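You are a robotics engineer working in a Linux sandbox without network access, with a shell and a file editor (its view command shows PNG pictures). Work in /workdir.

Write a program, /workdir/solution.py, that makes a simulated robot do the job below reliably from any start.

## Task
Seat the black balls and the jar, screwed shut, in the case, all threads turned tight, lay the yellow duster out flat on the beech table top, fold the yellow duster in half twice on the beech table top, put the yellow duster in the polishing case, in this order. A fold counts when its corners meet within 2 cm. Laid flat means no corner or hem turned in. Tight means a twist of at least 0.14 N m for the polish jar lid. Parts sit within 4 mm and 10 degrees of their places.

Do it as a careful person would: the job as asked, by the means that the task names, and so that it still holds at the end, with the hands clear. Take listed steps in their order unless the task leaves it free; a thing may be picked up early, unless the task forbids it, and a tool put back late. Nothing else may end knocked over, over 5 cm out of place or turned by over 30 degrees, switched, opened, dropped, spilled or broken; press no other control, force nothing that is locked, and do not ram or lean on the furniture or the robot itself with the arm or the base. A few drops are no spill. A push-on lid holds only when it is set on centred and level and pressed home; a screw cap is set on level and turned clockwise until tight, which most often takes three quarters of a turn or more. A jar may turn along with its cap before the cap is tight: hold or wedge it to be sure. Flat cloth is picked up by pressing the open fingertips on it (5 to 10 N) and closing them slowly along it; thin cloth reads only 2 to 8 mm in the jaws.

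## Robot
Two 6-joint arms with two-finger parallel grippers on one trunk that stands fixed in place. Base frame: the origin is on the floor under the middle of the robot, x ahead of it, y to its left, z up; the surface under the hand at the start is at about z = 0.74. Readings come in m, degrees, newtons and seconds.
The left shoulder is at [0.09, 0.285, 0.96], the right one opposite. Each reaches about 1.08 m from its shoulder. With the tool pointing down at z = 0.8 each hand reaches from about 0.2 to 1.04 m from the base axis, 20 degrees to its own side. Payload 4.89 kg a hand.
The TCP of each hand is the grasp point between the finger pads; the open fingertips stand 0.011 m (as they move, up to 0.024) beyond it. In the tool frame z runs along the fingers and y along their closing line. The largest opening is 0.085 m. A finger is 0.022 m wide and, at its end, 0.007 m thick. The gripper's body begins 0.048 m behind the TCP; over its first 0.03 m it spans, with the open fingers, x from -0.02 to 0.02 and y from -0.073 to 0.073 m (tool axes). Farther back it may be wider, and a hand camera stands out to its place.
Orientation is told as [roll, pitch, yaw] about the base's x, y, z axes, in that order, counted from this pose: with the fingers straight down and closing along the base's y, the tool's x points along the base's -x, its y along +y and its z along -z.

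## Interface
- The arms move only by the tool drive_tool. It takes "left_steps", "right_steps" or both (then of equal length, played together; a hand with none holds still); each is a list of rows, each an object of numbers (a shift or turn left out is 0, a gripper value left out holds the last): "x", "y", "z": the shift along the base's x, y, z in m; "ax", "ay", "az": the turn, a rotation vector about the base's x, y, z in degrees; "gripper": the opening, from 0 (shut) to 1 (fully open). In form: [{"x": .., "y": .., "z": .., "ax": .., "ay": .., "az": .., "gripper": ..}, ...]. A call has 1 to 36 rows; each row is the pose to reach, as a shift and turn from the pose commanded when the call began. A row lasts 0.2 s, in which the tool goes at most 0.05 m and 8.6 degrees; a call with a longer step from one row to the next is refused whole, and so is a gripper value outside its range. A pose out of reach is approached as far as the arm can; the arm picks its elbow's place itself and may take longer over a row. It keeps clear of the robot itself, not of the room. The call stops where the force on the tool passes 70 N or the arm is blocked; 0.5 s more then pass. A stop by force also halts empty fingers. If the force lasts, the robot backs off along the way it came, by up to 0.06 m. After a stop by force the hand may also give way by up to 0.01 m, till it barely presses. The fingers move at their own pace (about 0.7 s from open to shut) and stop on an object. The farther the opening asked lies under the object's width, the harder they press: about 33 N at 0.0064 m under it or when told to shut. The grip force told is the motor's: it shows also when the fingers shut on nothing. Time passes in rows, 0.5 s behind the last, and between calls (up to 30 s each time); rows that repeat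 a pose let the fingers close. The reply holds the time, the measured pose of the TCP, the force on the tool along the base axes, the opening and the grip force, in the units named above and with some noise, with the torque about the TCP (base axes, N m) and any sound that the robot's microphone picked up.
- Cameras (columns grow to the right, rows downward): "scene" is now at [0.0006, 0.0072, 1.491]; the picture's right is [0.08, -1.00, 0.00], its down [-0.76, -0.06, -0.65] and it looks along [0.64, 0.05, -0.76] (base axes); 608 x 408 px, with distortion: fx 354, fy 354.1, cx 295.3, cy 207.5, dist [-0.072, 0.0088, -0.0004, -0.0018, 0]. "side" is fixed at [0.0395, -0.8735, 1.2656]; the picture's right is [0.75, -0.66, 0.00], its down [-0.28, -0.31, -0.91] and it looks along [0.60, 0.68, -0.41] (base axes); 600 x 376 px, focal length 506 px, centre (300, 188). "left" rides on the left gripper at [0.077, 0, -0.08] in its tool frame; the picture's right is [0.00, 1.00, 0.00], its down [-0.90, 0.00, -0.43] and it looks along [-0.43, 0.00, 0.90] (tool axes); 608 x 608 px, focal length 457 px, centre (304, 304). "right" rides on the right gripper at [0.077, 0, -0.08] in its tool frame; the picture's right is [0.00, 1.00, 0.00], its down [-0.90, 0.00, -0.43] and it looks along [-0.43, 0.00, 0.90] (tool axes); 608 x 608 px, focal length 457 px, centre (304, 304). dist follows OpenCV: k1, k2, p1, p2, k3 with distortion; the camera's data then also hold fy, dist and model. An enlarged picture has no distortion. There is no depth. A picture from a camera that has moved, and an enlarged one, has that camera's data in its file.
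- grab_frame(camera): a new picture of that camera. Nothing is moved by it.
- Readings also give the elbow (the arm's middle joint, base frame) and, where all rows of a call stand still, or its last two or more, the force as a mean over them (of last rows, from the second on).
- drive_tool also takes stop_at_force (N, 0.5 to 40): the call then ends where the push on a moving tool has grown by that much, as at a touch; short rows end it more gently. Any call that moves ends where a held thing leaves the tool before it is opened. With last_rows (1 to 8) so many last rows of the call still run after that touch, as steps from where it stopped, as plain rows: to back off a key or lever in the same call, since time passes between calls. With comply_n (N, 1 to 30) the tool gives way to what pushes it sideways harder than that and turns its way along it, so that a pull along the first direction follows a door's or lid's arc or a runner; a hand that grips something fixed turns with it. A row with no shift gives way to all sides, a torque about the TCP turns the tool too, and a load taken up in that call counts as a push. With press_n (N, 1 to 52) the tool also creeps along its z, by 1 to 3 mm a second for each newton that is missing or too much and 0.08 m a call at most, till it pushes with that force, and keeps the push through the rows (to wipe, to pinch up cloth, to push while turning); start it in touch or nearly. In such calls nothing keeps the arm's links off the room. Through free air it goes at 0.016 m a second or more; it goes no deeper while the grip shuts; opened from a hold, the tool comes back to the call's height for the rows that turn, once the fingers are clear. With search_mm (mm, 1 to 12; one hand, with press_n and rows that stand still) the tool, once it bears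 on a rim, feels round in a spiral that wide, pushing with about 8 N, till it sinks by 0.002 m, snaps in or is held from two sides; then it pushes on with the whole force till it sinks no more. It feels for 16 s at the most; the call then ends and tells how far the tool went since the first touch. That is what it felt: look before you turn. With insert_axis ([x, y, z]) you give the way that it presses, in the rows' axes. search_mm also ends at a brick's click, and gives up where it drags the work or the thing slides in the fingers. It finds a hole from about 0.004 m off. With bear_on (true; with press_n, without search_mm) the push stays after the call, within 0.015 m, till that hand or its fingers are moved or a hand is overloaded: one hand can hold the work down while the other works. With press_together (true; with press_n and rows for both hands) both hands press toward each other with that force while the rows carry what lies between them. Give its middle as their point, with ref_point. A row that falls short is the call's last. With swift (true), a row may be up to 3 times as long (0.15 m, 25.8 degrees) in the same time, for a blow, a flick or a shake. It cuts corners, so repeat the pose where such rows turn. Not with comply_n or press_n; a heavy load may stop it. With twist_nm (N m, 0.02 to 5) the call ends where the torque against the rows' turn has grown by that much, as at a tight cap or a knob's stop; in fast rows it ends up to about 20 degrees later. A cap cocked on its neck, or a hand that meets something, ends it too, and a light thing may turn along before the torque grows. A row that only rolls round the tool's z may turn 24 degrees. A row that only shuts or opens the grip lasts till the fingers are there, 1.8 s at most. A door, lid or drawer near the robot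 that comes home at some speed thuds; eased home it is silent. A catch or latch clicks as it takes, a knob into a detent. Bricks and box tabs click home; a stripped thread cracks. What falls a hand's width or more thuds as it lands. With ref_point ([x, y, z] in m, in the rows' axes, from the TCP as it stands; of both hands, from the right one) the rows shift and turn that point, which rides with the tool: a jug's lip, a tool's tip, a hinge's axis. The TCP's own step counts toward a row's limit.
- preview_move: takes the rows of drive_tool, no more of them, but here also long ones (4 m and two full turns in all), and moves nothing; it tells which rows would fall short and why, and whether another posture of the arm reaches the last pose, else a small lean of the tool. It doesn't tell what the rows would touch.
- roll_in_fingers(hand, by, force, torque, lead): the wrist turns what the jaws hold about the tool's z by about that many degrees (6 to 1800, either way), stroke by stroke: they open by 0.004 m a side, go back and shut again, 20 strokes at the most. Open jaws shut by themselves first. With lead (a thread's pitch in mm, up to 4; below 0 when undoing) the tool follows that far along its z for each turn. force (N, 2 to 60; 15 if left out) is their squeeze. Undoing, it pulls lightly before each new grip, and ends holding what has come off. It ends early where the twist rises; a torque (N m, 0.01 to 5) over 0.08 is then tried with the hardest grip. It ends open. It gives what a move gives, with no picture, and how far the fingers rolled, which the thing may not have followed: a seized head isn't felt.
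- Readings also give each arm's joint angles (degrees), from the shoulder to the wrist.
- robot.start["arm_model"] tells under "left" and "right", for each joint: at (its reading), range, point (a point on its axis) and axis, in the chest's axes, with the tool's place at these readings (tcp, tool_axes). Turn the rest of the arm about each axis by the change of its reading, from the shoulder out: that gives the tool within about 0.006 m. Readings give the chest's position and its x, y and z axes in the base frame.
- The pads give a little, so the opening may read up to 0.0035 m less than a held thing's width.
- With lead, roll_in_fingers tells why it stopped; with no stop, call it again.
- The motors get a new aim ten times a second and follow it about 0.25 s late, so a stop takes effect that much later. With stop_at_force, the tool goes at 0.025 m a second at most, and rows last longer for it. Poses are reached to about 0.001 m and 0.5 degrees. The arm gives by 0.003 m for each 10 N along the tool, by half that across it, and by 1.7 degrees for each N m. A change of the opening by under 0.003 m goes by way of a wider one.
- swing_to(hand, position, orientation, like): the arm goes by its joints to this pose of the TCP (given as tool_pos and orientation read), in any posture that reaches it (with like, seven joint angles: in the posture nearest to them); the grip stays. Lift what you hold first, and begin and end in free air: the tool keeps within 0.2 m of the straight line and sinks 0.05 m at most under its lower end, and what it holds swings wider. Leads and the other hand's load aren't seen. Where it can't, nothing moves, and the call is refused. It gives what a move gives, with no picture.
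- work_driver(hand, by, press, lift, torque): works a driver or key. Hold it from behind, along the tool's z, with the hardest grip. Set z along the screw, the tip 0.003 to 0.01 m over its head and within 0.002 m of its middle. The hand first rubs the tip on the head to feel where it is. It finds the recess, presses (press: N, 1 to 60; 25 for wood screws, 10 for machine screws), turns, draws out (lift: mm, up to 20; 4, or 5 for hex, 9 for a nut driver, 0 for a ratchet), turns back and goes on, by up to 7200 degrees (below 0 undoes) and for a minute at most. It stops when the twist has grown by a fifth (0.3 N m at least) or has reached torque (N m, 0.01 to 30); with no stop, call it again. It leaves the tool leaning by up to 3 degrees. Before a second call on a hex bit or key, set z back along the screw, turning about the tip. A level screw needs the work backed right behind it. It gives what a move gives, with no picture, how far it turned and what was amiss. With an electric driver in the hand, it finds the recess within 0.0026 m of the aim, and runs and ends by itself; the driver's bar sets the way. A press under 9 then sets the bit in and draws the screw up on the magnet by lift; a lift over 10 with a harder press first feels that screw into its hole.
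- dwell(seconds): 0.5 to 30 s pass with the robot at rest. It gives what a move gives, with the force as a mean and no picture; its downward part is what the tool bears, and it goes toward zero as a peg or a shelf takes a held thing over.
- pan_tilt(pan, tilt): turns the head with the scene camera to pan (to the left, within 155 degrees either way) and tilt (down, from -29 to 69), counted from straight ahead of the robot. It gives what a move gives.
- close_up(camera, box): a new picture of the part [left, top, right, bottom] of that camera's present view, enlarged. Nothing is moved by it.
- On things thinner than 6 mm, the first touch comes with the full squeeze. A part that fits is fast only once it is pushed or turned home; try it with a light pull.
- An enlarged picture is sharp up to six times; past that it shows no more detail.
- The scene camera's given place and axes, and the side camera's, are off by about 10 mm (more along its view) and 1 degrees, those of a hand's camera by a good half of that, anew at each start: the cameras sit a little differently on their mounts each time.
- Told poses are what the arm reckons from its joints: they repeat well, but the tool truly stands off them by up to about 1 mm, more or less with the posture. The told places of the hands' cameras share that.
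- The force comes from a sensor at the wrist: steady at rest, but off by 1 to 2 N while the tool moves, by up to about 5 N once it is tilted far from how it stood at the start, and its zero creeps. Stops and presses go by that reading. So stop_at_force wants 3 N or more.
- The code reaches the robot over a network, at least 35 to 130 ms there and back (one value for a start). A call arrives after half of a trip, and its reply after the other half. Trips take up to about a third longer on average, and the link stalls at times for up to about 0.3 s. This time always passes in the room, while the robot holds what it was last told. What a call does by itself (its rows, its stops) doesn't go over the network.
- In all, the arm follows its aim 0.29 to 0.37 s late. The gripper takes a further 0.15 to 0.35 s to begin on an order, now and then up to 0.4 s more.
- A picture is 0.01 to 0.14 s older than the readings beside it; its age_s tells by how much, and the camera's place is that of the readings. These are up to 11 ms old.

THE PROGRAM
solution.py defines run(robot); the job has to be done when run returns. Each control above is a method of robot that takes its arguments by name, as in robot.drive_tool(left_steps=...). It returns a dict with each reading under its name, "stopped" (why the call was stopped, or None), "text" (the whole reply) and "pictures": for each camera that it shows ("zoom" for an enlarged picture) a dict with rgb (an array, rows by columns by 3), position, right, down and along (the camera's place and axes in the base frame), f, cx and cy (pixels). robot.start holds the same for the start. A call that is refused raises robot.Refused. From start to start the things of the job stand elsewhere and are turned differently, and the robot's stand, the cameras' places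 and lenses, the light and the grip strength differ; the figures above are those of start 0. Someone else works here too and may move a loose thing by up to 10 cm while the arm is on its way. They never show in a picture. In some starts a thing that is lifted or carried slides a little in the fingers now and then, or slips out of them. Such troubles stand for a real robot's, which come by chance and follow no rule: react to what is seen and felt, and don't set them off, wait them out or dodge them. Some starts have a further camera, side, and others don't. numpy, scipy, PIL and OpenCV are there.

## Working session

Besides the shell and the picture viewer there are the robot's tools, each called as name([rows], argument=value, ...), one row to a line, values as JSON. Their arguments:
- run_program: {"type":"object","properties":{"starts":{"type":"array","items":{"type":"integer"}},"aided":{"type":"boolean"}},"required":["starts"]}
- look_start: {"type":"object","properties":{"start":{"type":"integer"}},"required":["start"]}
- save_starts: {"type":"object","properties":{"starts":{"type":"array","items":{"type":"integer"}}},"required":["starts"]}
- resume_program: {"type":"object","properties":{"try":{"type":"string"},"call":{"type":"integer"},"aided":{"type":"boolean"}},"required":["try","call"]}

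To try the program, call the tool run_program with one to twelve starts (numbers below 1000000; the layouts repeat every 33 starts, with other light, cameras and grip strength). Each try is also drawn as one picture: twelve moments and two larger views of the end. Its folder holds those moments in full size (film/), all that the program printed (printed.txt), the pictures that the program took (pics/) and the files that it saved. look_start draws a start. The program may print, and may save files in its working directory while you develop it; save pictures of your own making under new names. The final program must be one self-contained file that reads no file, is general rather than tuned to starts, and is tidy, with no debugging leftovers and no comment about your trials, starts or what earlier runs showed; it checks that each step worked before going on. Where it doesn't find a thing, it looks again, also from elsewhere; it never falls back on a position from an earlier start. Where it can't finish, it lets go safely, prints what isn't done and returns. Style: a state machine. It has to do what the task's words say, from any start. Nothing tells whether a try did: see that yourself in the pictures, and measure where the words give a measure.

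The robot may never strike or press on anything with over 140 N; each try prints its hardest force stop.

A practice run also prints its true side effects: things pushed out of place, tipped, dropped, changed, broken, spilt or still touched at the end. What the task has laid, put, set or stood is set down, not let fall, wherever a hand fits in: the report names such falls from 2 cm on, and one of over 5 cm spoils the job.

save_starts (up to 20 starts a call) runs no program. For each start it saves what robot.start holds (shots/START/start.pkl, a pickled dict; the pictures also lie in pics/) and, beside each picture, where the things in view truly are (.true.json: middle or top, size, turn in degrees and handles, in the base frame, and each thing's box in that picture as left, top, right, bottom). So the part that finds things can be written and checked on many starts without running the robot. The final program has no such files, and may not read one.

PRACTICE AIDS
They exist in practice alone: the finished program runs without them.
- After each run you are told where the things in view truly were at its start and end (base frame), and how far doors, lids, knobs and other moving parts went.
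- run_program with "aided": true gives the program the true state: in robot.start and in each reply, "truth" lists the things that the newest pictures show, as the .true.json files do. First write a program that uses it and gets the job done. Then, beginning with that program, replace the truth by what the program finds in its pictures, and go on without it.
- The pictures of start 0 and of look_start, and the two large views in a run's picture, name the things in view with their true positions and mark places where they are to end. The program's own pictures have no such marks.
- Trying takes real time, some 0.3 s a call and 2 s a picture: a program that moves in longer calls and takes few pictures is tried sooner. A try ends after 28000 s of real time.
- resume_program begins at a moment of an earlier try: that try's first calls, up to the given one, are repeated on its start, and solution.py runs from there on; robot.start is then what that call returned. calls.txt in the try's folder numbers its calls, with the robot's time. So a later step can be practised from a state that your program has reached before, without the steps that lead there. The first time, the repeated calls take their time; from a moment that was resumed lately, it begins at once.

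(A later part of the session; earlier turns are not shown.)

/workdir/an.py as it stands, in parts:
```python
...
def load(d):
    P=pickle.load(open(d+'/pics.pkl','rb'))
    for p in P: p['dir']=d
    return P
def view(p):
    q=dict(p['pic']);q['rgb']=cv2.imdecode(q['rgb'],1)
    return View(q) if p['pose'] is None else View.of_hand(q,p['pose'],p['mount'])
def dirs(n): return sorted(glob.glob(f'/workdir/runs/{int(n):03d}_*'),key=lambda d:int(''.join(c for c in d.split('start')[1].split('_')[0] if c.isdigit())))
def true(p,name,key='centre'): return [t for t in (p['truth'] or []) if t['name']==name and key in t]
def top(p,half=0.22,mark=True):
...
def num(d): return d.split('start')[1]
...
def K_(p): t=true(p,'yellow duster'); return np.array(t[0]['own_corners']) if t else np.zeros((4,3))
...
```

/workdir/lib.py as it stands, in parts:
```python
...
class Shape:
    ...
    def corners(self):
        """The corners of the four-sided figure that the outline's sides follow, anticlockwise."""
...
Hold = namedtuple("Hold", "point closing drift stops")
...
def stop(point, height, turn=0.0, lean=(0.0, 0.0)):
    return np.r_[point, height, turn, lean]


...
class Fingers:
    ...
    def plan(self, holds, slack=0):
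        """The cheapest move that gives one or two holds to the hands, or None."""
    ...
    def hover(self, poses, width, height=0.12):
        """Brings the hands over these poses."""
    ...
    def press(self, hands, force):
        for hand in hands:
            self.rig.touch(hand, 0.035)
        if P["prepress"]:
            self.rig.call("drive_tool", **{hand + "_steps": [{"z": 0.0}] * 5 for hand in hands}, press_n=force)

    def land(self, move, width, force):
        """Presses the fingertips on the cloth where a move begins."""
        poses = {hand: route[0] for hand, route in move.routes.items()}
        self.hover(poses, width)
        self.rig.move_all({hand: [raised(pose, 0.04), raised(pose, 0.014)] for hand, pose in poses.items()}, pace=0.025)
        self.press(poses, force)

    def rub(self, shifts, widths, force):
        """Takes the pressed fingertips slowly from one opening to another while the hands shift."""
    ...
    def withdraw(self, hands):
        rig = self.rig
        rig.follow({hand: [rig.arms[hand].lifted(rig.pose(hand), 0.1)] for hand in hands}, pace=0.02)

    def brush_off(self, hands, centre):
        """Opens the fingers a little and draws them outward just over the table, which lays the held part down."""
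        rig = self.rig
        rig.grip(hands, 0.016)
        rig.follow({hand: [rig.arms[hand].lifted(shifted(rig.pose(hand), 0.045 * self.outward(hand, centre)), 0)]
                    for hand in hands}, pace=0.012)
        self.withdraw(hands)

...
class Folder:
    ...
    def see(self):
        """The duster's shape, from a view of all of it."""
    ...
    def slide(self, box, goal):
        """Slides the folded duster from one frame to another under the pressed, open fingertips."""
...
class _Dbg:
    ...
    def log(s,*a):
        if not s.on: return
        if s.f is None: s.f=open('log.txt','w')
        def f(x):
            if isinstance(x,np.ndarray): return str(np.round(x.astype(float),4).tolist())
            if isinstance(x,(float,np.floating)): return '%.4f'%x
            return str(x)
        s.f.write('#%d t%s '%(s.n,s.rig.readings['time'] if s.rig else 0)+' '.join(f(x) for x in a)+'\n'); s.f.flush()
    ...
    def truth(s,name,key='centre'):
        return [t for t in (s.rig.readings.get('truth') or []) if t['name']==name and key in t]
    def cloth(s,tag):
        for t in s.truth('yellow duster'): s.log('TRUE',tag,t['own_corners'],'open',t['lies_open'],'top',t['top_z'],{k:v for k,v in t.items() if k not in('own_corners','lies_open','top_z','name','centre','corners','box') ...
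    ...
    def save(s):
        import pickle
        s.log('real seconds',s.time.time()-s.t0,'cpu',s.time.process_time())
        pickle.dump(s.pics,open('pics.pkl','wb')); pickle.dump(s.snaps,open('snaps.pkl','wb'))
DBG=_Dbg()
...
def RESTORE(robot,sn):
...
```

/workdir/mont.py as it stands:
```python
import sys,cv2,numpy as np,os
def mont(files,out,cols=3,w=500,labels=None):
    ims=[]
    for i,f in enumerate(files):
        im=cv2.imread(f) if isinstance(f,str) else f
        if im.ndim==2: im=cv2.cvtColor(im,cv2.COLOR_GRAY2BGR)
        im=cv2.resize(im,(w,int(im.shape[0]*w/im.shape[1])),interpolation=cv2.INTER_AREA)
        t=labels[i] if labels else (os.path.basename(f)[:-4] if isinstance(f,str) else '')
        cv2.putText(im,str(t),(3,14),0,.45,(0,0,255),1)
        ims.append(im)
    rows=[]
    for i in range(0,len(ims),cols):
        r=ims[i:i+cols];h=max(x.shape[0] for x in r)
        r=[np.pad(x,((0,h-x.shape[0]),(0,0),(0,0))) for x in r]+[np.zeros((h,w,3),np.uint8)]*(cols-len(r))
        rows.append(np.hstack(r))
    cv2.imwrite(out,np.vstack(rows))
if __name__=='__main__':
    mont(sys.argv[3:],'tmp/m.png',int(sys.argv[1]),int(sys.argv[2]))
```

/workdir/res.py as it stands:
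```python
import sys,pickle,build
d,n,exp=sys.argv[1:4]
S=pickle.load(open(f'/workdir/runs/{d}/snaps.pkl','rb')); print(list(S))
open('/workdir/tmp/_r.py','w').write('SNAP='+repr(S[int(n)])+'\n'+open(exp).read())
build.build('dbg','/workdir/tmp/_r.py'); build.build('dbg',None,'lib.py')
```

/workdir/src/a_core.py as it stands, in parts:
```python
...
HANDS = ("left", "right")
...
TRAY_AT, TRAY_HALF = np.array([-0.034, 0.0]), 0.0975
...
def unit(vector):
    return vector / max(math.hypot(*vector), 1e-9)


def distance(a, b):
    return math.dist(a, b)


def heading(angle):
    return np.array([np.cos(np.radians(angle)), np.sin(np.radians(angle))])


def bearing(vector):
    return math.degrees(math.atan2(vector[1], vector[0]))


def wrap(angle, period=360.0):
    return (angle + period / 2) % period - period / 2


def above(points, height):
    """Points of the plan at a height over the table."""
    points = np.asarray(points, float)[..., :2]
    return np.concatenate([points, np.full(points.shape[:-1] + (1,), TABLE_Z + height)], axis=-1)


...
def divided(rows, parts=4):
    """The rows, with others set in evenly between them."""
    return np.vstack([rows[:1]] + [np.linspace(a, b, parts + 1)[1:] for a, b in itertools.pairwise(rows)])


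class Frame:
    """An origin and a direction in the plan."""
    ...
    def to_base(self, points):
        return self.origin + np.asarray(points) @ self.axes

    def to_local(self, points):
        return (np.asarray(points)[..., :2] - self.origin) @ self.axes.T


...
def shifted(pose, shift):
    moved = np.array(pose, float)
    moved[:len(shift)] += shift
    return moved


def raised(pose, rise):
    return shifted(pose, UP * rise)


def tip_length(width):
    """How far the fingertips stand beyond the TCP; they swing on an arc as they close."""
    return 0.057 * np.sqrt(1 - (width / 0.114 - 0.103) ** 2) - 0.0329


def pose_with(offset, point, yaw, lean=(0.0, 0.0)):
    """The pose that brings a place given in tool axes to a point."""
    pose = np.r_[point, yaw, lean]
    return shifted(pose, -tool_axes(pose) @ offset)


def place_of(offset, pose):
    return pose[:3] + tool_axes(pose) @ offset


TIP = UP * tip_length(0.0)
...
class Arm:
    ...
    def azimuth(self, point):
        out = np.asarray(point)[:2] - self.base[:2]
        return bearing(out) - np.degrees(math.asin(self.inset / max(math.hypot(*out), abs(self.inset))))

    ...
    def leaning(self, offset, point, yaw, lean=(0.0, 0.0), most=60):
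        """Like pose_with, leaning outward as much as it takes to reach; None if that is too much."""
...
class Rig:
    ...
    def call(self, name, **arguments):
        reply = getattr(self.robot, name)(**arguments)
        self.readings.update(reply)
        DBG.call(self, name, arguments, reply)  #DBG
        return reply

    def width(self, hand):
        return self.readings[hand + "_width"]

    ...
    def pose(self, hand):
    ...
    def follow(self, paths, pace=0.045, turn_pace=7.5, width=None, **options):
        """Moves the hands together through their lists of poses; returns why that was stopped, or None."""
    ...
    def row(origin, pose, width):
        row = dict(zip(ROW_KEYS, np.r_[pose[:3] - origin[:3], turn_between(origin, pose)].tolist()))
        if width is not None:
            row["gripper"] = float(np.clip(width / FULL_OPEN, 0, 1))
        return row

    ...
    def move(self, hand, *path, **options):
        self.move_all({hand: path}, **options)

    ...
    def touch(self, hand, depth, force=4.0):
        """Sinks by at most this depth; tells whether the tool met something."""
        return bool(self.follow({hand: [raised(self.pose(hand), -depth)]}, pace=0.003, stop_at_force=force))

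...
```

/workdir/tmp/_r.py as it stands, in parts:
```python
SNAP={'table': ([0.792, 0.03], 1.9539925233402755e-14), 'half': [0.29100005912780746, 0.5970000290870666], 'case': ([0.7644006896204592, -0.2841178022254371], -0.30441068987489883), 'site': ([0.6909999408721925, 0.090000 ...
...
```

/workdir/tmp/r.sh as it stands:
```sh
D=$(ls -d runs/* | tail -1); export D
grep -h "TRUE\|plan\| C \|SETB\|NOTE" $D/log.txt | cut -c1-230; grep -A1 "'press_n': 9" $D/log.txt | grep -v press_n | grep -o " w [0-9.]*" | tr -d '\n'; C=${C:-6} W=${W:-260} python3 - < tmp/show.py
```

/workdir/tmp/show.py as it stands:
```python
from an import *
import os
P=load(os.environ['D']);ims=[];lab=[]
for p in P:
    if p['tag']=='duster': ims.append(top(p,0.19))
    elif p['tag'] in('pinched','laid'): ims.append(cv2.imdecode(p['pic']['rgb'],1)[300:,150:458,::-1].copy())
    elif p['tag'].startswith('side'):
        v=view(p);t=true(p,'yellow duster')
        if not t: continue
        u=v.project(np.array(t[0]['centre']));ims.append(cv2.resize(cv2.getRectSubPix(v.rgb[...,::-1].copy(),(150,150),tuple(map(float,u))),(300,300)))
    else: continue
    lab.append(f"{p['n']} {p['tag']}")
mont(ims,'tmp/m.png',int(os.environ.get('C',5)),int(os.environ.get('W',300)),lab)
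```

View /workdir/tmp/m.png

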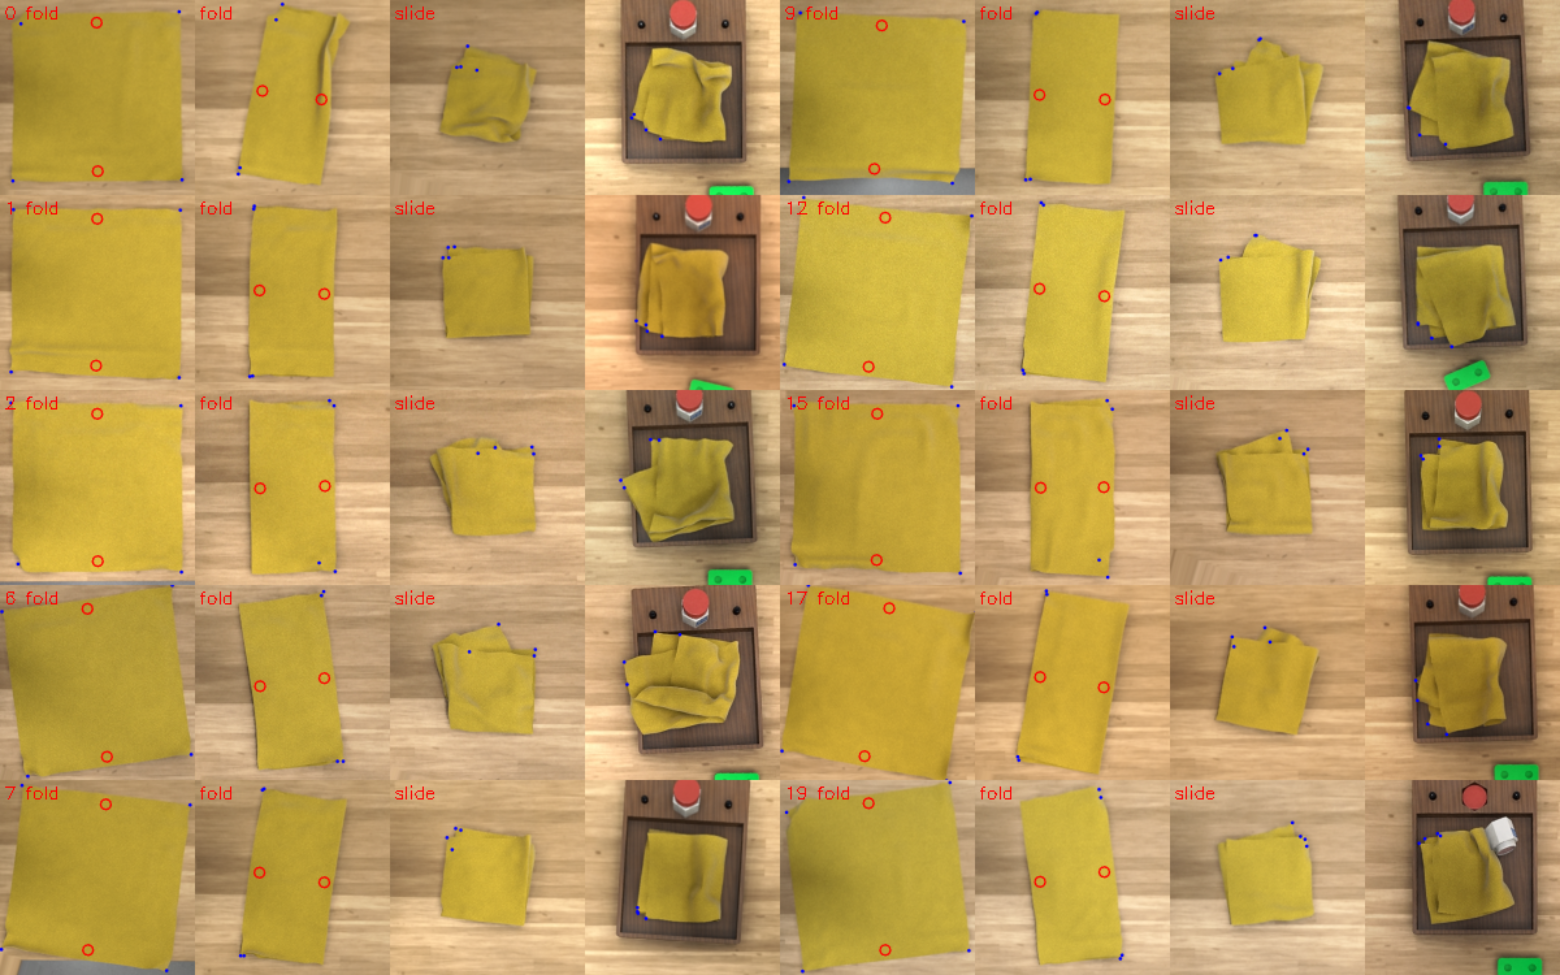

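```bash
cd /workdir; python3 - <<'E'
from an import *
ims=[];lab=[]
for d in dirs(22):
    A=load(d); I=[i for i,p in enumerate(A) if p.get('step')=='f1']
    if not I or num(d) in('0','19'): continue
    a=A[I[0]]; K=K_(a)[:,:2].mean(0); j=cdist(a['picks'],[K]).argmin()
    for tag in('pinched','laid'):
        Q=[p for p in A[I[0]:] if p['tag']==tag][:2]
        ims.append(cv2.imdecode(Q[j]['pic']['rgb'],1)[290:450,224:384,::-1].copy()); lab.append(f"{num(d)} {tag} {a['widths'][j]} {a['widths2'][j]} sp {a['widths'][1-j]}")
    print(num(d),'free',Q[j]['cam'],a['first'][j][3:].round(),'spine',a['first'][1-j][3:].round(),K_(A[[i for i,p in enumerate(A) if p.get('step')=='f2'][0]])[:,:2].tolist())
mont(ims,'tmp/m.png',6,300,lab)
E
grep -n "fold way" -A12 runs/022_start12/log.txt | tail -13 | cut -c1-330
```

```text
1 free left [-93.  -0.  -0.] spine [87.  0. 10.] [[0.742, 0.211], [0.726, 0.22], [0.728, 0.211], [0.744, 0.2]]
2 free right [92. -0. 10.] spine [-88.   0.  -0.] [[0.771, 0.122], [0.758, 0.056], [0.768, 0.06], [0.761, 0.152]]
6 free right [97. -1. 10.] spine [-83.   0.  -0.] [[0.733, 0.014], [0.673, -0.045], [0.687, -0.049], [0.685, 0.065]]
7 free left [-99.  -2. -10.] spine [81.  0.  0.] [[0.736, 0.173], [0.77, 0.158], [0.772, 0.167], [0.757, 0.182]]
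9 free left [-94.  -0.  -0.] spine [86.  1. 10.] [[0.759, 0.151], [0.761, 0.149], [0.712, 0.197], [0.698, 0.219]]
12 free left [-96.  -0.  -0.] spine [84.  1. 10.] [[0.743, 0.176], [0.786, 0.116], [0.786, 0.114], [0.748, 0.163]]
15 free right [90. -0. 10.] spine [-90.   0.  -0.] [[0.771, 0.017], [0.739, -0.017], [0.748, -0.024], [0.76, 0.027]]
17 free left [-100.   -0.   -0.] spine [80.  2. 10.] [[0.672, 0.145], [0.656, 0.142], [0.671, 0.079], [0.696, 0.088]]
649:#527 t1176.1 NOTE op fold way [-0.994, 0.109] picks [[0.7022, 0.1521], [0.6898, 0.0395]]
650-#528 t1182.8   . drive_tool {'left_steps': 19, 'right_steps': 19} l [0.7019, 0.1518, 0.8602] [-96.3, -0.0, -0.3] w 0.0500 g 0.0000 F [0.0, -0.1, 0.5] Tz 0.0200 r [0.6891, 0.0345, 0.8606] [83.3, 0.9, 10.3] w 0.0500 g 0.1000 F [-0.4, -1.5, 0.2] Tz 0.0100 
651-#529 t1184.5   . drive_tool {'left_steps': 5, 'right_steps': 5} l [0.7028, 0.1521, 0.7777] [-96.3, 0.3, 0.3] w 0.0500 g 0.2000 F [-0.1, -0.7, 0.7] Tz 0.0100 r [0.6898, 0.0357, 0.7794] [83.8, 1.3, 9.7] w 0.0500 g 0.1000 F [-0.2, -0.3, 0.4] Tz 0.0100 
652-#530 t1186.5   . drive_tool {'left_steps': 12, 'stop_at_force': 4.0} l [0.7028, 0.1522, 0.7632] [-96.3, 0.3, 0.3] w 0.0500 g 0.1000 F [0.2, -0.4, 2.2] Tz -0.0100 stopped in row 7 (left hand): the force on the tool changed by as much as was asked; the commanded pose now lies on the row's line, as far along as the tool got
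653-#531 t1188.7   . drive_tool {'right_steps': 12, 'stop_at_force': 4.0} r [0.6899, 0.0356, 0.7633] [83.8, 1.4, 9.7] w 0.0500 g 0.5000 F [-0.7, -1.3, 1.0] Tz 0.0100 stopped in row 8 (right hand): the force on the tool changed by as much as was asked; the commanded pose now lies on the row's line, as far along as the tool got
654-#532 t1190.4   . drive_tool {'left_steps': 5, 'right_steps': 5, 'press_n': 9} l [0.7032, 0.1522, 0.7628] [-96.3, 0.2, 0.3] w 0.0504 g 1.5000 F [-1.9, 0.1, 8.4] Tz 0.0000 r [0.69, 0.0363, 0.7631] [83.8, 1.5, 9.7] w 0.0504 g 0.7000 F [-1.0, -3.1, 8.2] Tz 0.0100 
655-#533 t1200.3   . drive_tool {'left_steps': 12, 'right_steps': 12, 'press_n': 9} l [0.7035, 0.1518, 0.7664] [-96.3, 0.6, 0.3] w 0.0046 g 2.7000 F [0.6, -0.3, 8.2] Tz 0.0200 r [0.6903, 0.0365, 0.7664] [83.9, 1.5, 9.9] w 0.0063 g 7.0000 F [0.9, -0.1, 9.2] Tz 0.0200 
656-#534 t1202.5   . drive_tool {'left_steps': 4, 'right_steps': 4} l [0.7032, 0.1522, 0.7689] [-96.3, 0.6, 0.3] w 0.0021 g 26.4000 F [0.0, -0.6, 0.0] Tz -0.0200 r [0.6899, 0.0355, 0.7688] [83.8, 1.4, 9.8] w 0.0024 g 26.6000 F [-0.2, -1.1, 0.2] Tz 0.0000 
657-#535 t1202.5   . grab_frame {'camera': 'left'} pic 93
658-#536 t1202.5   . grab_frame {'camera': 'right'} pic 94
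659-#536 t1202.5 NOTE widths [0.0021, 0.0024] first [[0.7022, 0.1521, 0.7638, -96.2577, -0.0, -0.0], [0.6893, 0.0354, 0.7653, 83.7423, 1.09, 9.9404]] last [[0.6465, 0.1523, 0.7678, -96.2577, 0.0, 0.0], [0.6337, 0.0356, 0.7693, 83.7423, 1.09, 9.9404]]
660-#537 t1210.7   . drive_tool {'left_steps': 36, 'right_steps': 36} l [0.6645, 0.1497, 0.7827] [-96.4, -0.1, -0.2] w 0.0021 g 27.1000 F [0.6, -0.5, 0.1] Tz -0.0200 r [0.6517, 0.034, 0.7842] [83.7, 1.0, 9.9] w 0.0024 g 26.1000 F [0.5, -1.5, 0.6] Tz 0.0300 
661-#538 t1212.0   . drive_tool {'left_steps': 3, 'right_steps': 3} l [0.6468, 0.1518, 0.7707] [-96.4, 0.2, -0.4] w 0.0021 g 26.6000 F [0.4, -0.5, 6.5] Tz 0.0100 r [0.6343, 0.0367, 0.7732] [83.8, 1.2, 10.0] w 0.0028 g 26.7000 F [1.3, -0.5, 7.0] Tz 0.0400 
```

View /workdir/tmp/m.png

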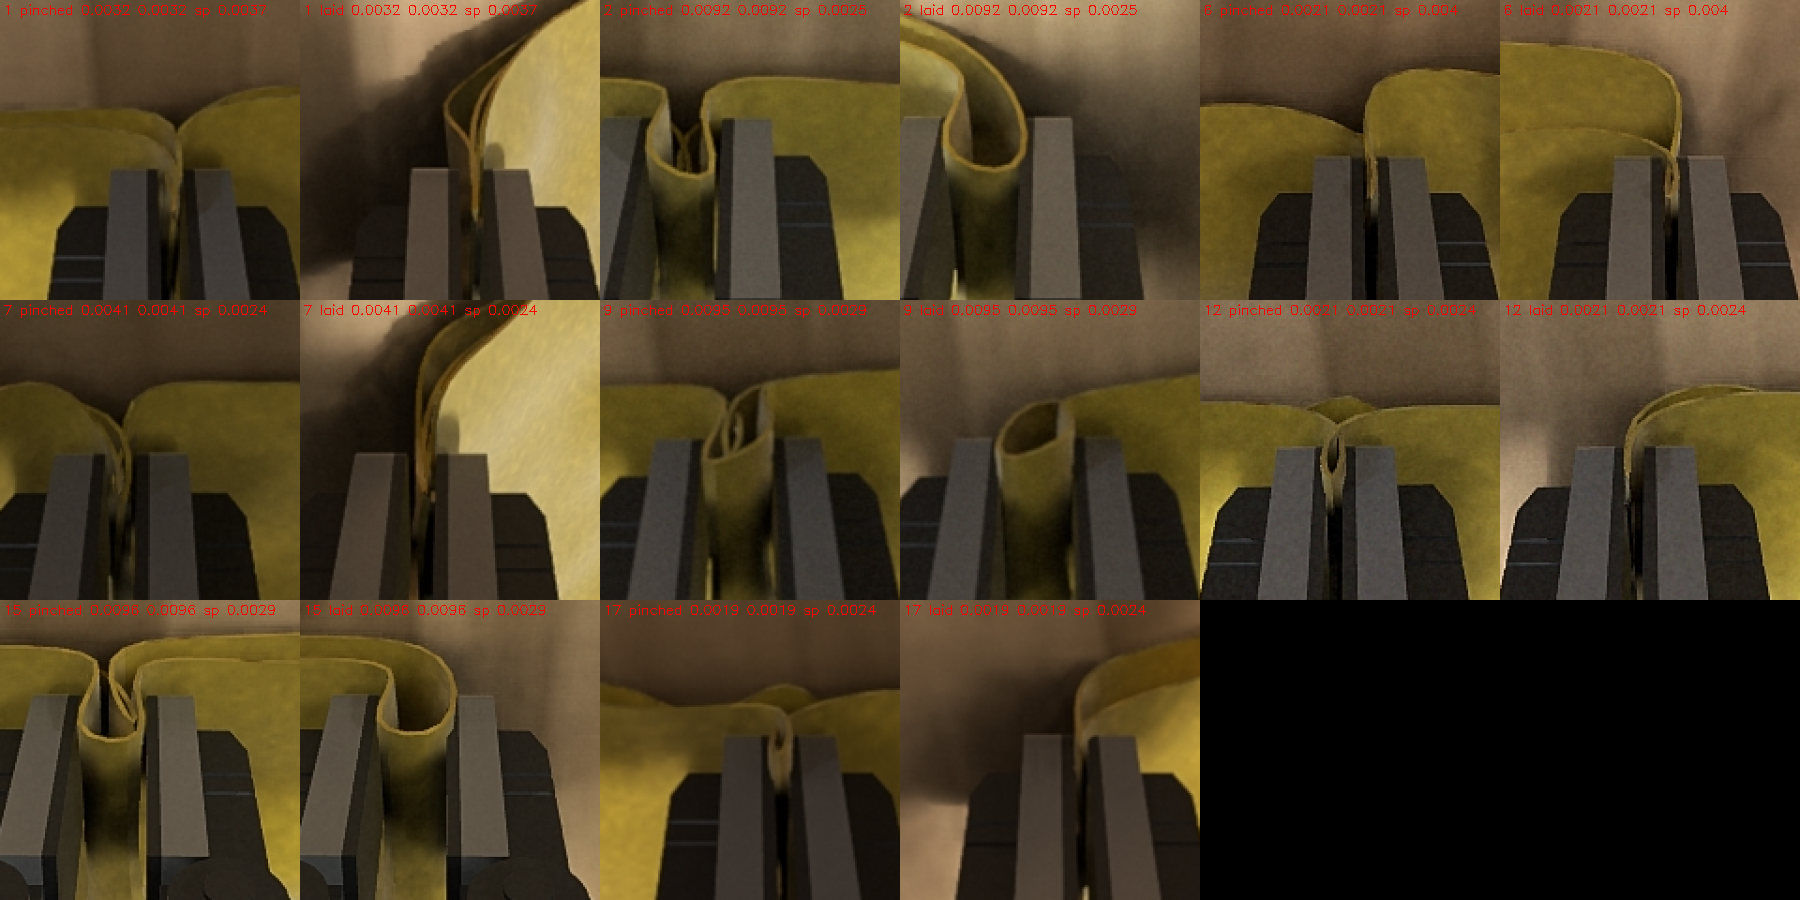

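```bash
cd /workdir; cat > exp/e15.py <<'E'
def run(robot):
    rig,b,f=RESTORE(robot,SNAP); F=f.fingers
    def quad(sh): C=sh.corners(); return np.roll(C,-np.argmin(C.sum(1)),0)
    def K(): rig.view('left'); return np.array(DBG.truth('yellow duster')[0]['own_corners'])
    try:
        for force,w,at in ((3,.05,.3),(20,.05,.7),(9,.05,.5),(1.5,.05,.4),(5,.08,.6),(35,.05,.35),(9,.08,.45),(20,.08,.65)):
            c=quad(f.see()); way=unit(c[0]+c[3]-c[1]-c[2])
            a,d=c[0]+(c[1]-c[0])*at,c[3]+(c[2]-c[3])*at; u=unit(d-a)
            m=F.plan([Hold(x,bearing(way),0,[stop(x,.02)]) for x in (a+0.017*u,d-0.017*u)])
            F.land(m,w,force); K0=K(); F.rub({h:np.zeros(2) for h in HANDS},(w,0),force); K1=K(); DBG.pics[-1]['tag']='pinched'
            rig.follow({h:[raised(rig.pose(h),0.007)] for h in HANDS},pace=0.002); ws=[rig.width(h) for h in HANDS]
            F.press(HANDS,force); F.rub({h:np.zeros(2) for h in HANDS},(0.004,w+.003),force); K2=K()
            DBG.log('NOTE',force,w,ws,'in',(K1-K0)[:,0]*1000,'back',(K2-K0)[:,0]*1000); F.withdraw(HANDS)
    finally: DBG.save()
E
python3 res.py 018_start78 200 exp/e15.py
```

```text
[110, 125, 144, 163, 182, 200, 216, 238]
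```

resume_program(try="018_start78", call=200, aided=true)

```text
start 78: the program ran to its end; ended at 1017 s after 152 calls; force stops 0; side effects: none; picture: runs/023_start78/film.png
truly, at the start (base frame, m): polish jar middle [0.708, -0.464, 0.763], turned -115.0 degrees; black ball middle [0.599, -0.207, 0.746], turned -95.0 degrees; black ball middle [0.578, -0.326, 0.751], turned -79.0 degrees; polish jar lid middle [0.672, -0.104, 0.746], turned -151.0 degrees; yellow duster middle [0.776, 0.351, 0.762], its own corners [[0.786, 0.357, 0.74], [0.767, 0.25, 0.742], [0.723, 0.362, 0.765], [0.825, 0.466, 0.741]], 23% lying open; beech table top top [0.793, 0.03, 0.74], turned 90.0 degrees; polishing case top [0.729, -0.285, 0.745], turned -90.0 degrees; ball rest middle [0.571, -0.306, 0.744], turned 23.0 degrees; polishing case middle [0.763, -0.285, 0.75], turned -90.0 degrees
truly, at the end (base frame, m): polish jar middle [0.856, -0.285, 0.767], turned -92.0 degrees; black ball middle [0.599, -0.207, 0.746], turned -95.0 degrees; black ball middle [0.578, -0.326, 0.751], turned -79.0 degrees; polish jar lid middle [0.856, -0.285, 0.788], turned 105.0 degrees; yellow duster middle [0.726, 0.069, 0.745], its own corners [[0.812, 0.147, 0.741], [0.801, 0.147, 0.749], [0.598, 0.117, 0.748], [0.598, 0.116, 0.748]], 37% lying open; beech table top top [0.793, 0.03, 0.74], turned 90.0 degrees; polishing case top [0.73, -0.285, 0.745], turned -90.0 degrees; polishing case middle [0.764, -0.285, 0.75], turned -90.0 degrees; ball rest middle [0.571, -0.306, 0.744], turned 23.0 degrees
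```

```bash
cd /workdir; D=$(ls -d runs/* | tail -1); grep NOTE $D/log.txt; python3 - <<E
from an import *
A=load('$D')
mont([cv2.imdecode(p['pic']['rgb'],1)[290:470,214:394,::-1].copy() for p in A if p['tag']=='pinched']+[top(p,.17) for p in A if p['tag']=='duster'],'tmp/m.png',8,220,['']*16)
E
```

```text
#17 t451.8 NOTE 3 0.0500 [0.0039, 0.0053] in [-17.0, -26.0, 24.0, 21.0] back [-3.0, -11.0, 3.0, 0.0]
#36 t528.2 NOTE 20 0.0500 [0.0112, 0.0036] in [-17.0, -18.0, 19.0, 19.0] back [-17.0, -17.0, 19.0, 20.0]
#55 t568.1 NOTE 9 0.0500 [0.0112, 0.0028] in [1.0, 1.0, 18.0, 16.0] back [1.0, 1.0, -1.0, -2.0]
#74 t615.5 NOTE 1.5000 0.0500 [0.0036, 0.0036] in [1.0, 1.0, 24.0, 22.0] back [1.0, 1.0, 2.0, 2.0]
#93 t664.8 NOTE 5 0.0800 [0.0059, 0.0039] in [-35.0, -34.0, 28.0, 27.0] back [1.0, 15.0, 0.0, 0.0]
#112 t808.0 NOTE 35 0.0500 [0.0879, 0.0879] in [0.0, -2.0, -5.0, -5.0] back [-1.0, -2.0, -1.0, -1.0]
#131 t872.7 NOTE 9 0.0800 [0.0076, 0.0031] in [-29.0, -35.0, 36.0, 36.0] back [5.0, -2.0, -3.0, 0.0]
#150 t1014.8 NOTE 20 0.0800 [0.0879, 0.0879] in [-29.0, -23.0, 8.0, 6.0] back [-27.0, -23.0, 9.0, 7.0]
```

View /workdir/tmp/m.png

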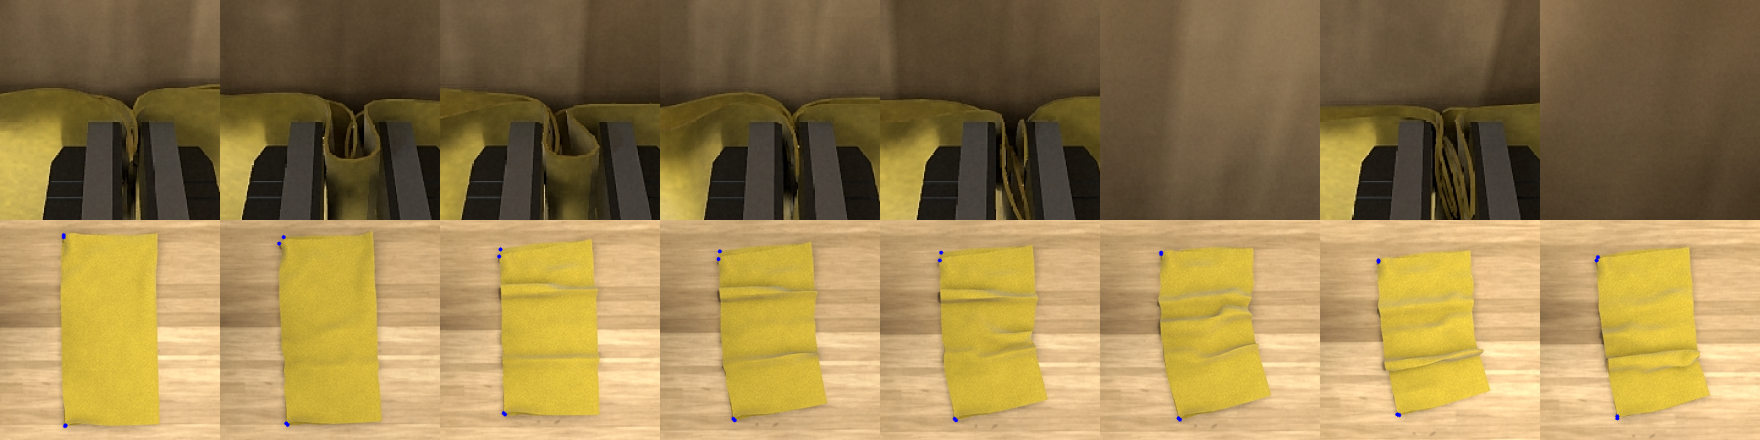

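```bash
cd /workdir; python3 - <<'E'
from an import *
for d in dirs(22):
    A=load(d); o=[]
    for i,a in enumerate(A):
        if a.get('op')=='fold':
            q=[p for p in A[i:] if p['tag']=='pinched'][0]; D=(K_(q)-K_(a))[:,:2]*1000
            o+=[(D@a['way']).round().astype(int).tolist(),a['widths']]
    print(num(d),*o)
E
grep -n "NOTE 1.5" -B12 runs/023_start78/log.txt | cut -c1-260
```

```text
0 [34, -21, -31, 30] [0.002, 0.0029] [-27, -22, 18, 21] [0.0072, 0.002]
1 [-23, 22, 17, -16] [0.0023, 0.0021] [19, 22, -24, -23] [0.0032, 0.0037]
2 [-19, 17, 19, -18] [0.002, 0.002] [18, 20, -19, -19] [0.0025, 0.0092]
4
6 [-18, 16, 21, -21] [0.0025, 0.0021] [19, 19, -36, -22] [0.004, 0.0021]
7 [33, -19, -26, 21] [0.002, 0.002] [-29, -21, 18, 26] [0.0041, 0.0024]
9 [-17, -17, 19, 17] [0.002, 0.002] [18, -18, -20, 22] [0.0095, 0.0029]
11
12 [18, -16, -18, 16] [0.0021, 0.0021] [15, 8, -22, -21] [0.0021, 0.0024]
15 [-24, 13, 34, -18] [0.002, 0.002] [20, 19, -20, -19] [0.0029, 0.0096]
17 [18, 19, -16, -20] [0.0019, 0.0019] [16, -15, -14, 11] [0.0019, 0.0024]
19 [-24, 21, 26, -22] [0.0021, 0.0021] [-14, -18, 25, 24] [0.0048, 0.0032]
74-#63 t588.4   . drive_tool {'right_steps': 12, 'stop_at_force': 4.0} r [0.6897, 0.017, 0.7628] [94.0, 0.3, 0.1] w 0.0501 g 0.5000 F [-0.2, 0.3, 0.9] Tz 0.0000 stopped in row 8 (right hand): the force on the tool changed by as much as was asked; the commanded
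75-#64 t590.4   . drive_tool {'left_steps': 12, 'stop_at_force': 4.0} l [0.6746, 0.1337, 0.7646] [-85.7, 0.7, -10.0] w 0.0504 g 0.3000 F [-0.6, 0.7, 0.6] Tz -0.0100 stopped in row 7 (left hand): the force on the tool changed by as much as was asked; the comman
76-#65 t592.0   . drive_tool {'right_steps': 5, 'left_steps': 5, 'press_n': 1.5} l [0.6745, 0.1338, 0.7645] [-85.7, 0.7, -10.0] w 0.0504 g 0.8000 F [0.0, 0.7, 2.0] Tz -0.0200 r [0.6897, 0.017, 0.7626] [94.0, 0.2, 0.1] w 0.0501 g 0.7000 F [0.1, 0.4, 2.4] Tz 0.0
77-#66 t592.0   . grab_frame {'camera': 'left'} pic 13
78-#67 t601.0   . drive_tool {'left_steps': 12, 'right_steps': 12, 'press_n': 1.5} l [0.6743, 0.1337, 0.7678] [-85.6, 0.9, -10.0] w 0.0036 g 3.6000 F [-0.4, -1.4, 1.7] Tz -0.0200 r [0.6892, 0.0177, 0.7675] [94.1, 0.3, -0.1] w 0.0036 g 21.3000 F [-0.1, 2.0, 2.3
79-#68 t601.0   . grab_frame {'camera': 'left'} pic 14
80-#69 t602.5   . drive_tool {'left_steps': 4, 'right_steps': 4} l [0.6743, 0.1338, 0.7754] [-85.6, 0.9, -10.0] w 0.0036 g 3.1000 F [-0.8, -1.2, -0.2] Tz -0.0200 r [0.6897, 0.0176, 0.7733] [94.1, 0.3, -0.1] w 0.0036 g 21.8000 F [0.0, 2.1, -0.5] Tz 0.0000 
81-#70 t604.1   . drive_tool {'left_steps': 12, 'stop_at_force': 4.0} l [0.6746, 0.1338, 0.7676] [-85.6, 0.9, -10.0] w 0.0036 g 3.0000 F [-0.9, -1.1, 1.7] Tz -0.0100 stopped in row 5 (left hand): the force on the tool changed by as much as was asked; the comma
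82-#71 t605.6   . drive_tool {'right_steps': 12, 'stop_at_force': 4.0} r [0.6894, 0.0185, 0.7674] [94.1, 0.3, -0.1] w 0.0036 g 21.7000 F [-0.1, 1.2, 1.3] Tz 0.0300 stopped in row 5 (right hand): the force on the tool changed by as much as was asked; the comman
83-#72 t607.3   . drive_tool {'left_steps': 5, 'right_steps': 5, 'press_n': 1.5} l [0.6746, 0.1334, 0.7675] [-85.6, 0.9, -10.0] w 0.0036 g 2.8000 F [-0.4, -0.8, 2.2] Tz -0.0300 r [0.6894, 0.018, 0.7672] [94.1, 0.3, -0.1] w 0.0036 g 22.2000 F [-0.1, 2.2, 1.7] T
84-#73 t615.5   . drive_tool {'left_steps': 12, 'right_steps': 12, 'press_n': 1.5} l [0.6749, 0.1326, 0.7638] [-85.6, 0.9, -10.0] w 0.0535 g 0.4000 F [-0.4, 0.2, 0.8] Tz -0.0100 r [0.6898, 0.0175, 0.762] [94.1, 0.2, 0.0] w 0.0540 g 0.7000 F [0.4, 0.6, 1.6] Tz 
85-#74 t615.5   . grab_frame {'camera': 'left'} pic 15
86:#74 t615.5 NOTE 1.5000 0.0500 [0.0036, 0.0036] in [1.0, 1.0, 24.0, 22.0] back [1.0, 1.0, 2.0, 2.0]
```

```bash
cd /workdir; cat > tmp/folds.py <<'E'
from an import *
for d in dirs(os.environ['N']):
    A=load(d)
    for i,a in enumerate(A):
        if a.get('op')=='fold' and a['step']=='f1' and 'setback' not in a:
            F=Frame((0,0),bearing(a['way'])); o=[]
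            for tag in('pinched','laid','duster'):
                q=[p for p in A[i+1:] if p['tag']==tag and true(p,'yellow duster')][0]
                L=F.to_local(K_(q))*1000; j=cdist(a['picks'],[K_(a)[:,:2].mean(0)]).argmin()
                L-=F.to_local(place_of(TIP,a['first' if tag=='pinched' else 'last'][j]))*1000
                o+=[tag[0],L.T.round().astype(int).tolist()]
            print(num(d),a['widths'][j],*o)
E
N=22 python3 - < tmp/folds.py
```

```text
0 0.0072 p [[122, 116, -136, -106], [-12, -9, 3, -1]] l [[-105, -95, -142, -108], [-6, 22, 5, 0]] d [[-68, -67, -107, -69], [-3, 33, 11, 4]]
1 0.0032 p [[-126, -118, 126, 127], [-16, -18, -7, -5]] l [[-130, -114, -117, -133], [-20, -29, -19, -9]] d [[-130, -114, -116, -133], [-20, -28, -19, -9]]
2 0.0092 p [[-129, -116, 130, 114], [13, 20, 11, -17]] l [[-130, -117, -126, -122], [-46, 19, 16, -75]] d [[-131, -115, -125, -122], [-46, 20, 16, -76]]
6 0.0021 p [[-125, -122, 111, 125], [16, 14, 29, 7]] l [[-143, -122, -114, -114], [-30, 13, 30, -82]] d [[-149, -82, -95, -108], [-19, 32, 38, -75]]
7 0.0041 p [[119, 126, -128, -118], [-23, -11, -19, -26]] l [[-98, -135, -135, -117], [-15, -5, -15, -27]] d [[-98, -134, -134, -117], [-15, -6, -15, -27]]
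9 0.0095 p [[-124, 129, 129, -112], [-15, -7, -12, -13]] l [[-151, -153, -100, -108], [39, 39, -5, -16]] d [[-150, -152, -100, -84], [38, 40, -5, -26]]
12 0.0021 p [[-134, -139, 127, 123], [-4, 3, -8, -9]] l [[-132, -163, -161, -119], [-11, 38, 38, -11]] d [[-93, -143, -143, -100], [-34, 21, 23, -22]]
15 0.0096 p [[-132, -118, 135, 108], [5, 13, 3, -9]] l [[-152, -119, -127, -139], [-29, 9, 9, -41]] d [[-111, -79, -88, -100], [-32, 2, 9, -42]]
17 0.0019 p [[-131, 128, 135, -133], [-7, -7, -8, -6]] l [[-130, -115, -141, -162], [-13, -8, 53, 41]] d [[-130, -114, -140, -163], [-12, -7, 53, 40]]
19 0.0032 p [[139, 129, -120, -104], [4, 7, 18, 18]] l [[-148, -125, -118, -104], [5, 17, 26, 24]] d [[-147, -124, -117, -104], [6, 17, 25, 25]]
```

```bash
cd /workdir; cat > exp/e16.py <<'E'
def run(robot):
    rig,b,f=RESTORE(robot,SNAP); F=f.fingers; H='right'; arm=rig.arms[H]
    def quad(sh): C=sh.corners(); return np.roll(C,-np.argmin(C.sum(1)),0)
    def pic(): rig.view(H); DBG.pics[-1]['tag']='pinched'; DBG.cloth('')
    def side(t): rig.call('grab_frame',camera='scene'); DBG.pics[-1]['tag']='side '+t
    def arch(e,way):
        p=e+0.015*way; m=F.plan([Hold(p,bearing(way)+90,0,[stop(p,.02)])]); F.land(m,.08,3); F.rub({h:np.zeros(2) for h in m.routes},(.08,.04),3); F.withdraw(m.routes)
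    def low(p,h,w,yaw,lean): return pose_with(np.array([0,np.sign(heading(yaw+90)@lean)*-(w/2+.007),tip_length(w)]),above(p,h),yaw,lean)
    def scoop(e,way,T=48):
        yaw=arm.azimuth(e)+wrap(bearing(way)+90-arm.azimuth(e),180); W=.05
        a=low(e-.025*way,.002,W,yaw,T*way); F.hover({H:a},W); rig.move(H,raised(a,.01),pace=.025); rig.touch(H,.02); dz=rig.pose(H)[2]-a[2]+.002; DBG.log('NOTE dz',dz)
        rig.move(H,low(e-.025*way,dz+.001,W,yaw,T*way)); pic(); q=e+.016*way
        rig.move(H,low(q,dz+.001,W,yaw,T*way),pace=.008); pic(); o=rig.pose(H); ws=np.r_[np.linspace(W,0,8),0,0]
        rig.call('drive_tool',right_steps=[rig.row(o,low(q,dz+.002,w,yaw,T*way),w) for w in ws]); pic(); DBG.log('NOTE w',rig.width(H))
        return place_of(TIP,rig.pose(H))[:2],yaw
    try:
        c=quad(f.see()); e,g=(c[0]+c[3])/2,(c[1]+c[2])/2; way=unit(g-e); arch(e,way); f.see()
        q,yaw=scoop(e,way); end=g-0.022*way; L=distance(q,end)
        R=[arm.leaning(TIP,above(q+(end-q)*a,0.009+h*L),yaw,t*way) for a,h,t in divided([(0,0,48),(0.04,0.12,40),(0.2,0.28,25),(0.5,0.38,0),(0.8,0.28,-15),(0.99,0.11,-20),(1,0,-20)])]
        rig.move(H,*R[:13],pace=.02); side('mid'); rig.move(H,*R[13:],pace=.02); side('laid'); pic(); F.brush_off([H],q)
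        c=quad(f.see()); tray=b.case.to_base(TRAY_AT); w=-b.case.axes[1]; f.spine=bearing(-way)
        f.slide(Frame(c.mean(0),bearing(c[0]+c[3]-c[1]-c[2])),Frame(tray-0.27*w,bearing(w)))
        c=quad(f.see()); e=(c[0]+c[1])/2; arch(e,-w); f.see(); q,yaw=scoop(e,-w); end=tray+.058*w
        R=[pose_with(TIP,above(p,h),yaw,-48*w) for p,h in ((q+.01*w,.055),(tray-.05*w,.055),(end-.02*w,.03),(end,.015))]
        rig.move(H,*R[:2],pace=.015); side('rim'); rig.move(H,*R[2:],pace=.015); pic()
        rig.follow({H:[raised(rig.pose(H),0.005)]*3},width=0.016); rig.move(H,shifted(rig.pose(H),np.r_[0.022*w,0.015]),pace=0.008); F.withdraw([H])
        f.place=tray; f.see()
    finally: DBG.save()
E
python3 res.py 018_start78 200 exp/e16.py
```

```text
[110, 125, 144, 163, 182, 200, 216, 238]
```

resume_program(try="018_start78", call=200, aided=true)

```text
start 78: the program ran to its end; ended at 574 s after 84 calls; force stops 0; side effects: none; picture: runs/024_start78/film.png
truly, at the start (base frame, m): polish jar middle [0.708, -0.464, 0.763], turned -115.0 degrees; black ball middle [0.599, -0.207, 0.746], turned -95.0 degrees; black ball middle [0.578, -0.326, 0.751], turned -79.0 degrees; polish jar lid middle [0.672, -0.104, 0.746], turned -151.0 degrees; yellow duster middle [0.776, 0.351, 0.762], its own corners [[0.786, 0.357, 0.74], [0.767, 0.25, 0.742], [0.723, 0.362, 0.765], [0.825, 0.466, 0.741]], 23% lying open; beech table top top [0.793, 0.03, 0.74], turned 90.0 degrees; polishing case top [0.729, -0.285, 0.745], turned -90.0 degrees; ball rest middle [0.571, -0.306, 0.744], turned 23.0 degrees; polishing case middle [0.763, -0.285, 0.75], turned -90.0 degrees
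truly, at the end (base frame, m): polish jar middle [0.856, -0.285, 0.767], turned -92.0 degrees; black ball middle [0.599, -0.207, 0.746], turned -95.0 degrees; black ball middle [0.578, -0.326, 0.751], turned -79.0 degrees; polish jar lid middle [0.856, -0.285, 0.788], turned 105.0 degrees; yellow duster middle [0.728, -0.276, 0.748], its own corners [[0.664, -0.207, 0.746], [0.662, -0.207, 0.749], [0.662, -0.2, 0.752], [0.659, -0.209, 0.75]], 26% lying open; beech table top top [0.793, 0.03, 0.74], turned 90.0 degrees; polishing case top [0.73, -0.285, 0.745], turned -90.0 degrees; ball rest middle [0.571, -0.306, 0.744], turned 23.0 degrees; polishing case middle [0.764, -0.285, 0.75], turned -90.0 degrees
```

```bash
cd /workdir; C=6 W=270 bash tmp/r.sh
```

```text
#3 t419.0 TRUE seen [[0.846, 0.146, 0.741], [0.836, 0.146, 0.754], [0.551, 0.144, 0.75], [0.552, 0.143, 0.749]] open 0.4900 top 0.7570 {}
#12 t438.1 TRUE seen [[0.843, 0.147, 0.741], [0.832, 0.146, 0.754], [0.549, 0.14, 0.744], [0.549, 0.138, 0.743]] open 0.4900 top 0.7570 {}
#16 t450.6 NOTE dz -0.0003
#18 t451.5 TRUE  [[0.843, 0.147, 0.741], [0.832, 0.146, 0.754], [0.549, 0.14, 0.744], [0.549, 0.138, 0.743]] open 0.4900 top 0.7570 {}
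#20 t453.5 TRUE  [[0.843, 0.146, 0.741], [0.832, 0.146, 0.754], [0.554, 0.134, 0.745], [0.554, 0.13, 0.745]] open 0.4700 top 0.7640 {}
#22 t456.2 TRUE  [[0.843, 0.146, 0.741], [0.832, 0.146, 0.754], [0.553, 0.137, 0.749], [0.554, 0.133, 0.748]] open 0.4700 top 0.7620 {}
#22 t456.2 NOTE w 0.0020
#27 t464.1 TRUE  [[0.842, 0.152, 0.741], [0.831, 0.151, 0.755], [0.837, 0.127, 0.786], [0.828, 0.126, 0.78]] open 0.2500 top 0.7860 {}
#37 t481.9 TRUE seen [[0.868, 0.156, 0.741], [0.865, 0.157, 0.747], [0.881, 0.158, 0.749], [0.87, 0.158, 0.749]] open 0.2600 top 0.7650 {}
#37 t481.9 NOTE op slide
#47 t506.9 TRUE seen [[0.664, 0.05, 0.741], [0.662, 0.047, 0.747], [0.664, 0.063, 0.749], [0.661, 0.052, 0.748]] open 0.2700 top 0.7600 {}
#58 t542.2 TRUE seen [[0.669, 0.046, 0.741], [0.666, 0.044, 0.745], [0.667, 0.061, 0.748], [0.663, 0.05, 0.747]] open 0.2600 top 0.7620 {}
#61 t548.5 NOTE dz -0.0006
#63 t549.3 TRUE  [[0.669, 0.046, 0.741], [0.666, 0.044, 0.745], [0.667, 0.061, 0.748], [0.663, 0.05, 0.747]] open 0.2600 top 0.7620 {}
#65 t551.3 TRUE  [[0.667, 0.06, 0.741], [0.665, 0.058, 0.745], [0.666, 0.075, 0.749], [0.661, 0.065, 0.747]] open 0.2600 top 0.7660 {}
#67 t554.0 TRUE  [[0.666, 0.063, 0.741], [0.664, 0.061, 0.745], [0.664, 0.077, 0.748], [0.66, 0.066, 0.747]] open 0.2600 top 0.7630 {}
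#67 t554.0 NOTE w 0.0028
#71 t560.2 TRUE  [[0.664, -0.207, 0.746], [0.662, -0.207, 0.749], [0.662, -0.2, 0.752], [0.659, -0.209, 0.75]] open 0.2600 top 0.7640 {}
#83 t573.8 TRUE seen [[0.664, -0.207, 0.746], [0.662, -0.207, 0.749], [0.662, -0.2, 0.752], [0.659, -0.209, 0.75]] open 0.2600 top 0.7640 {}
```

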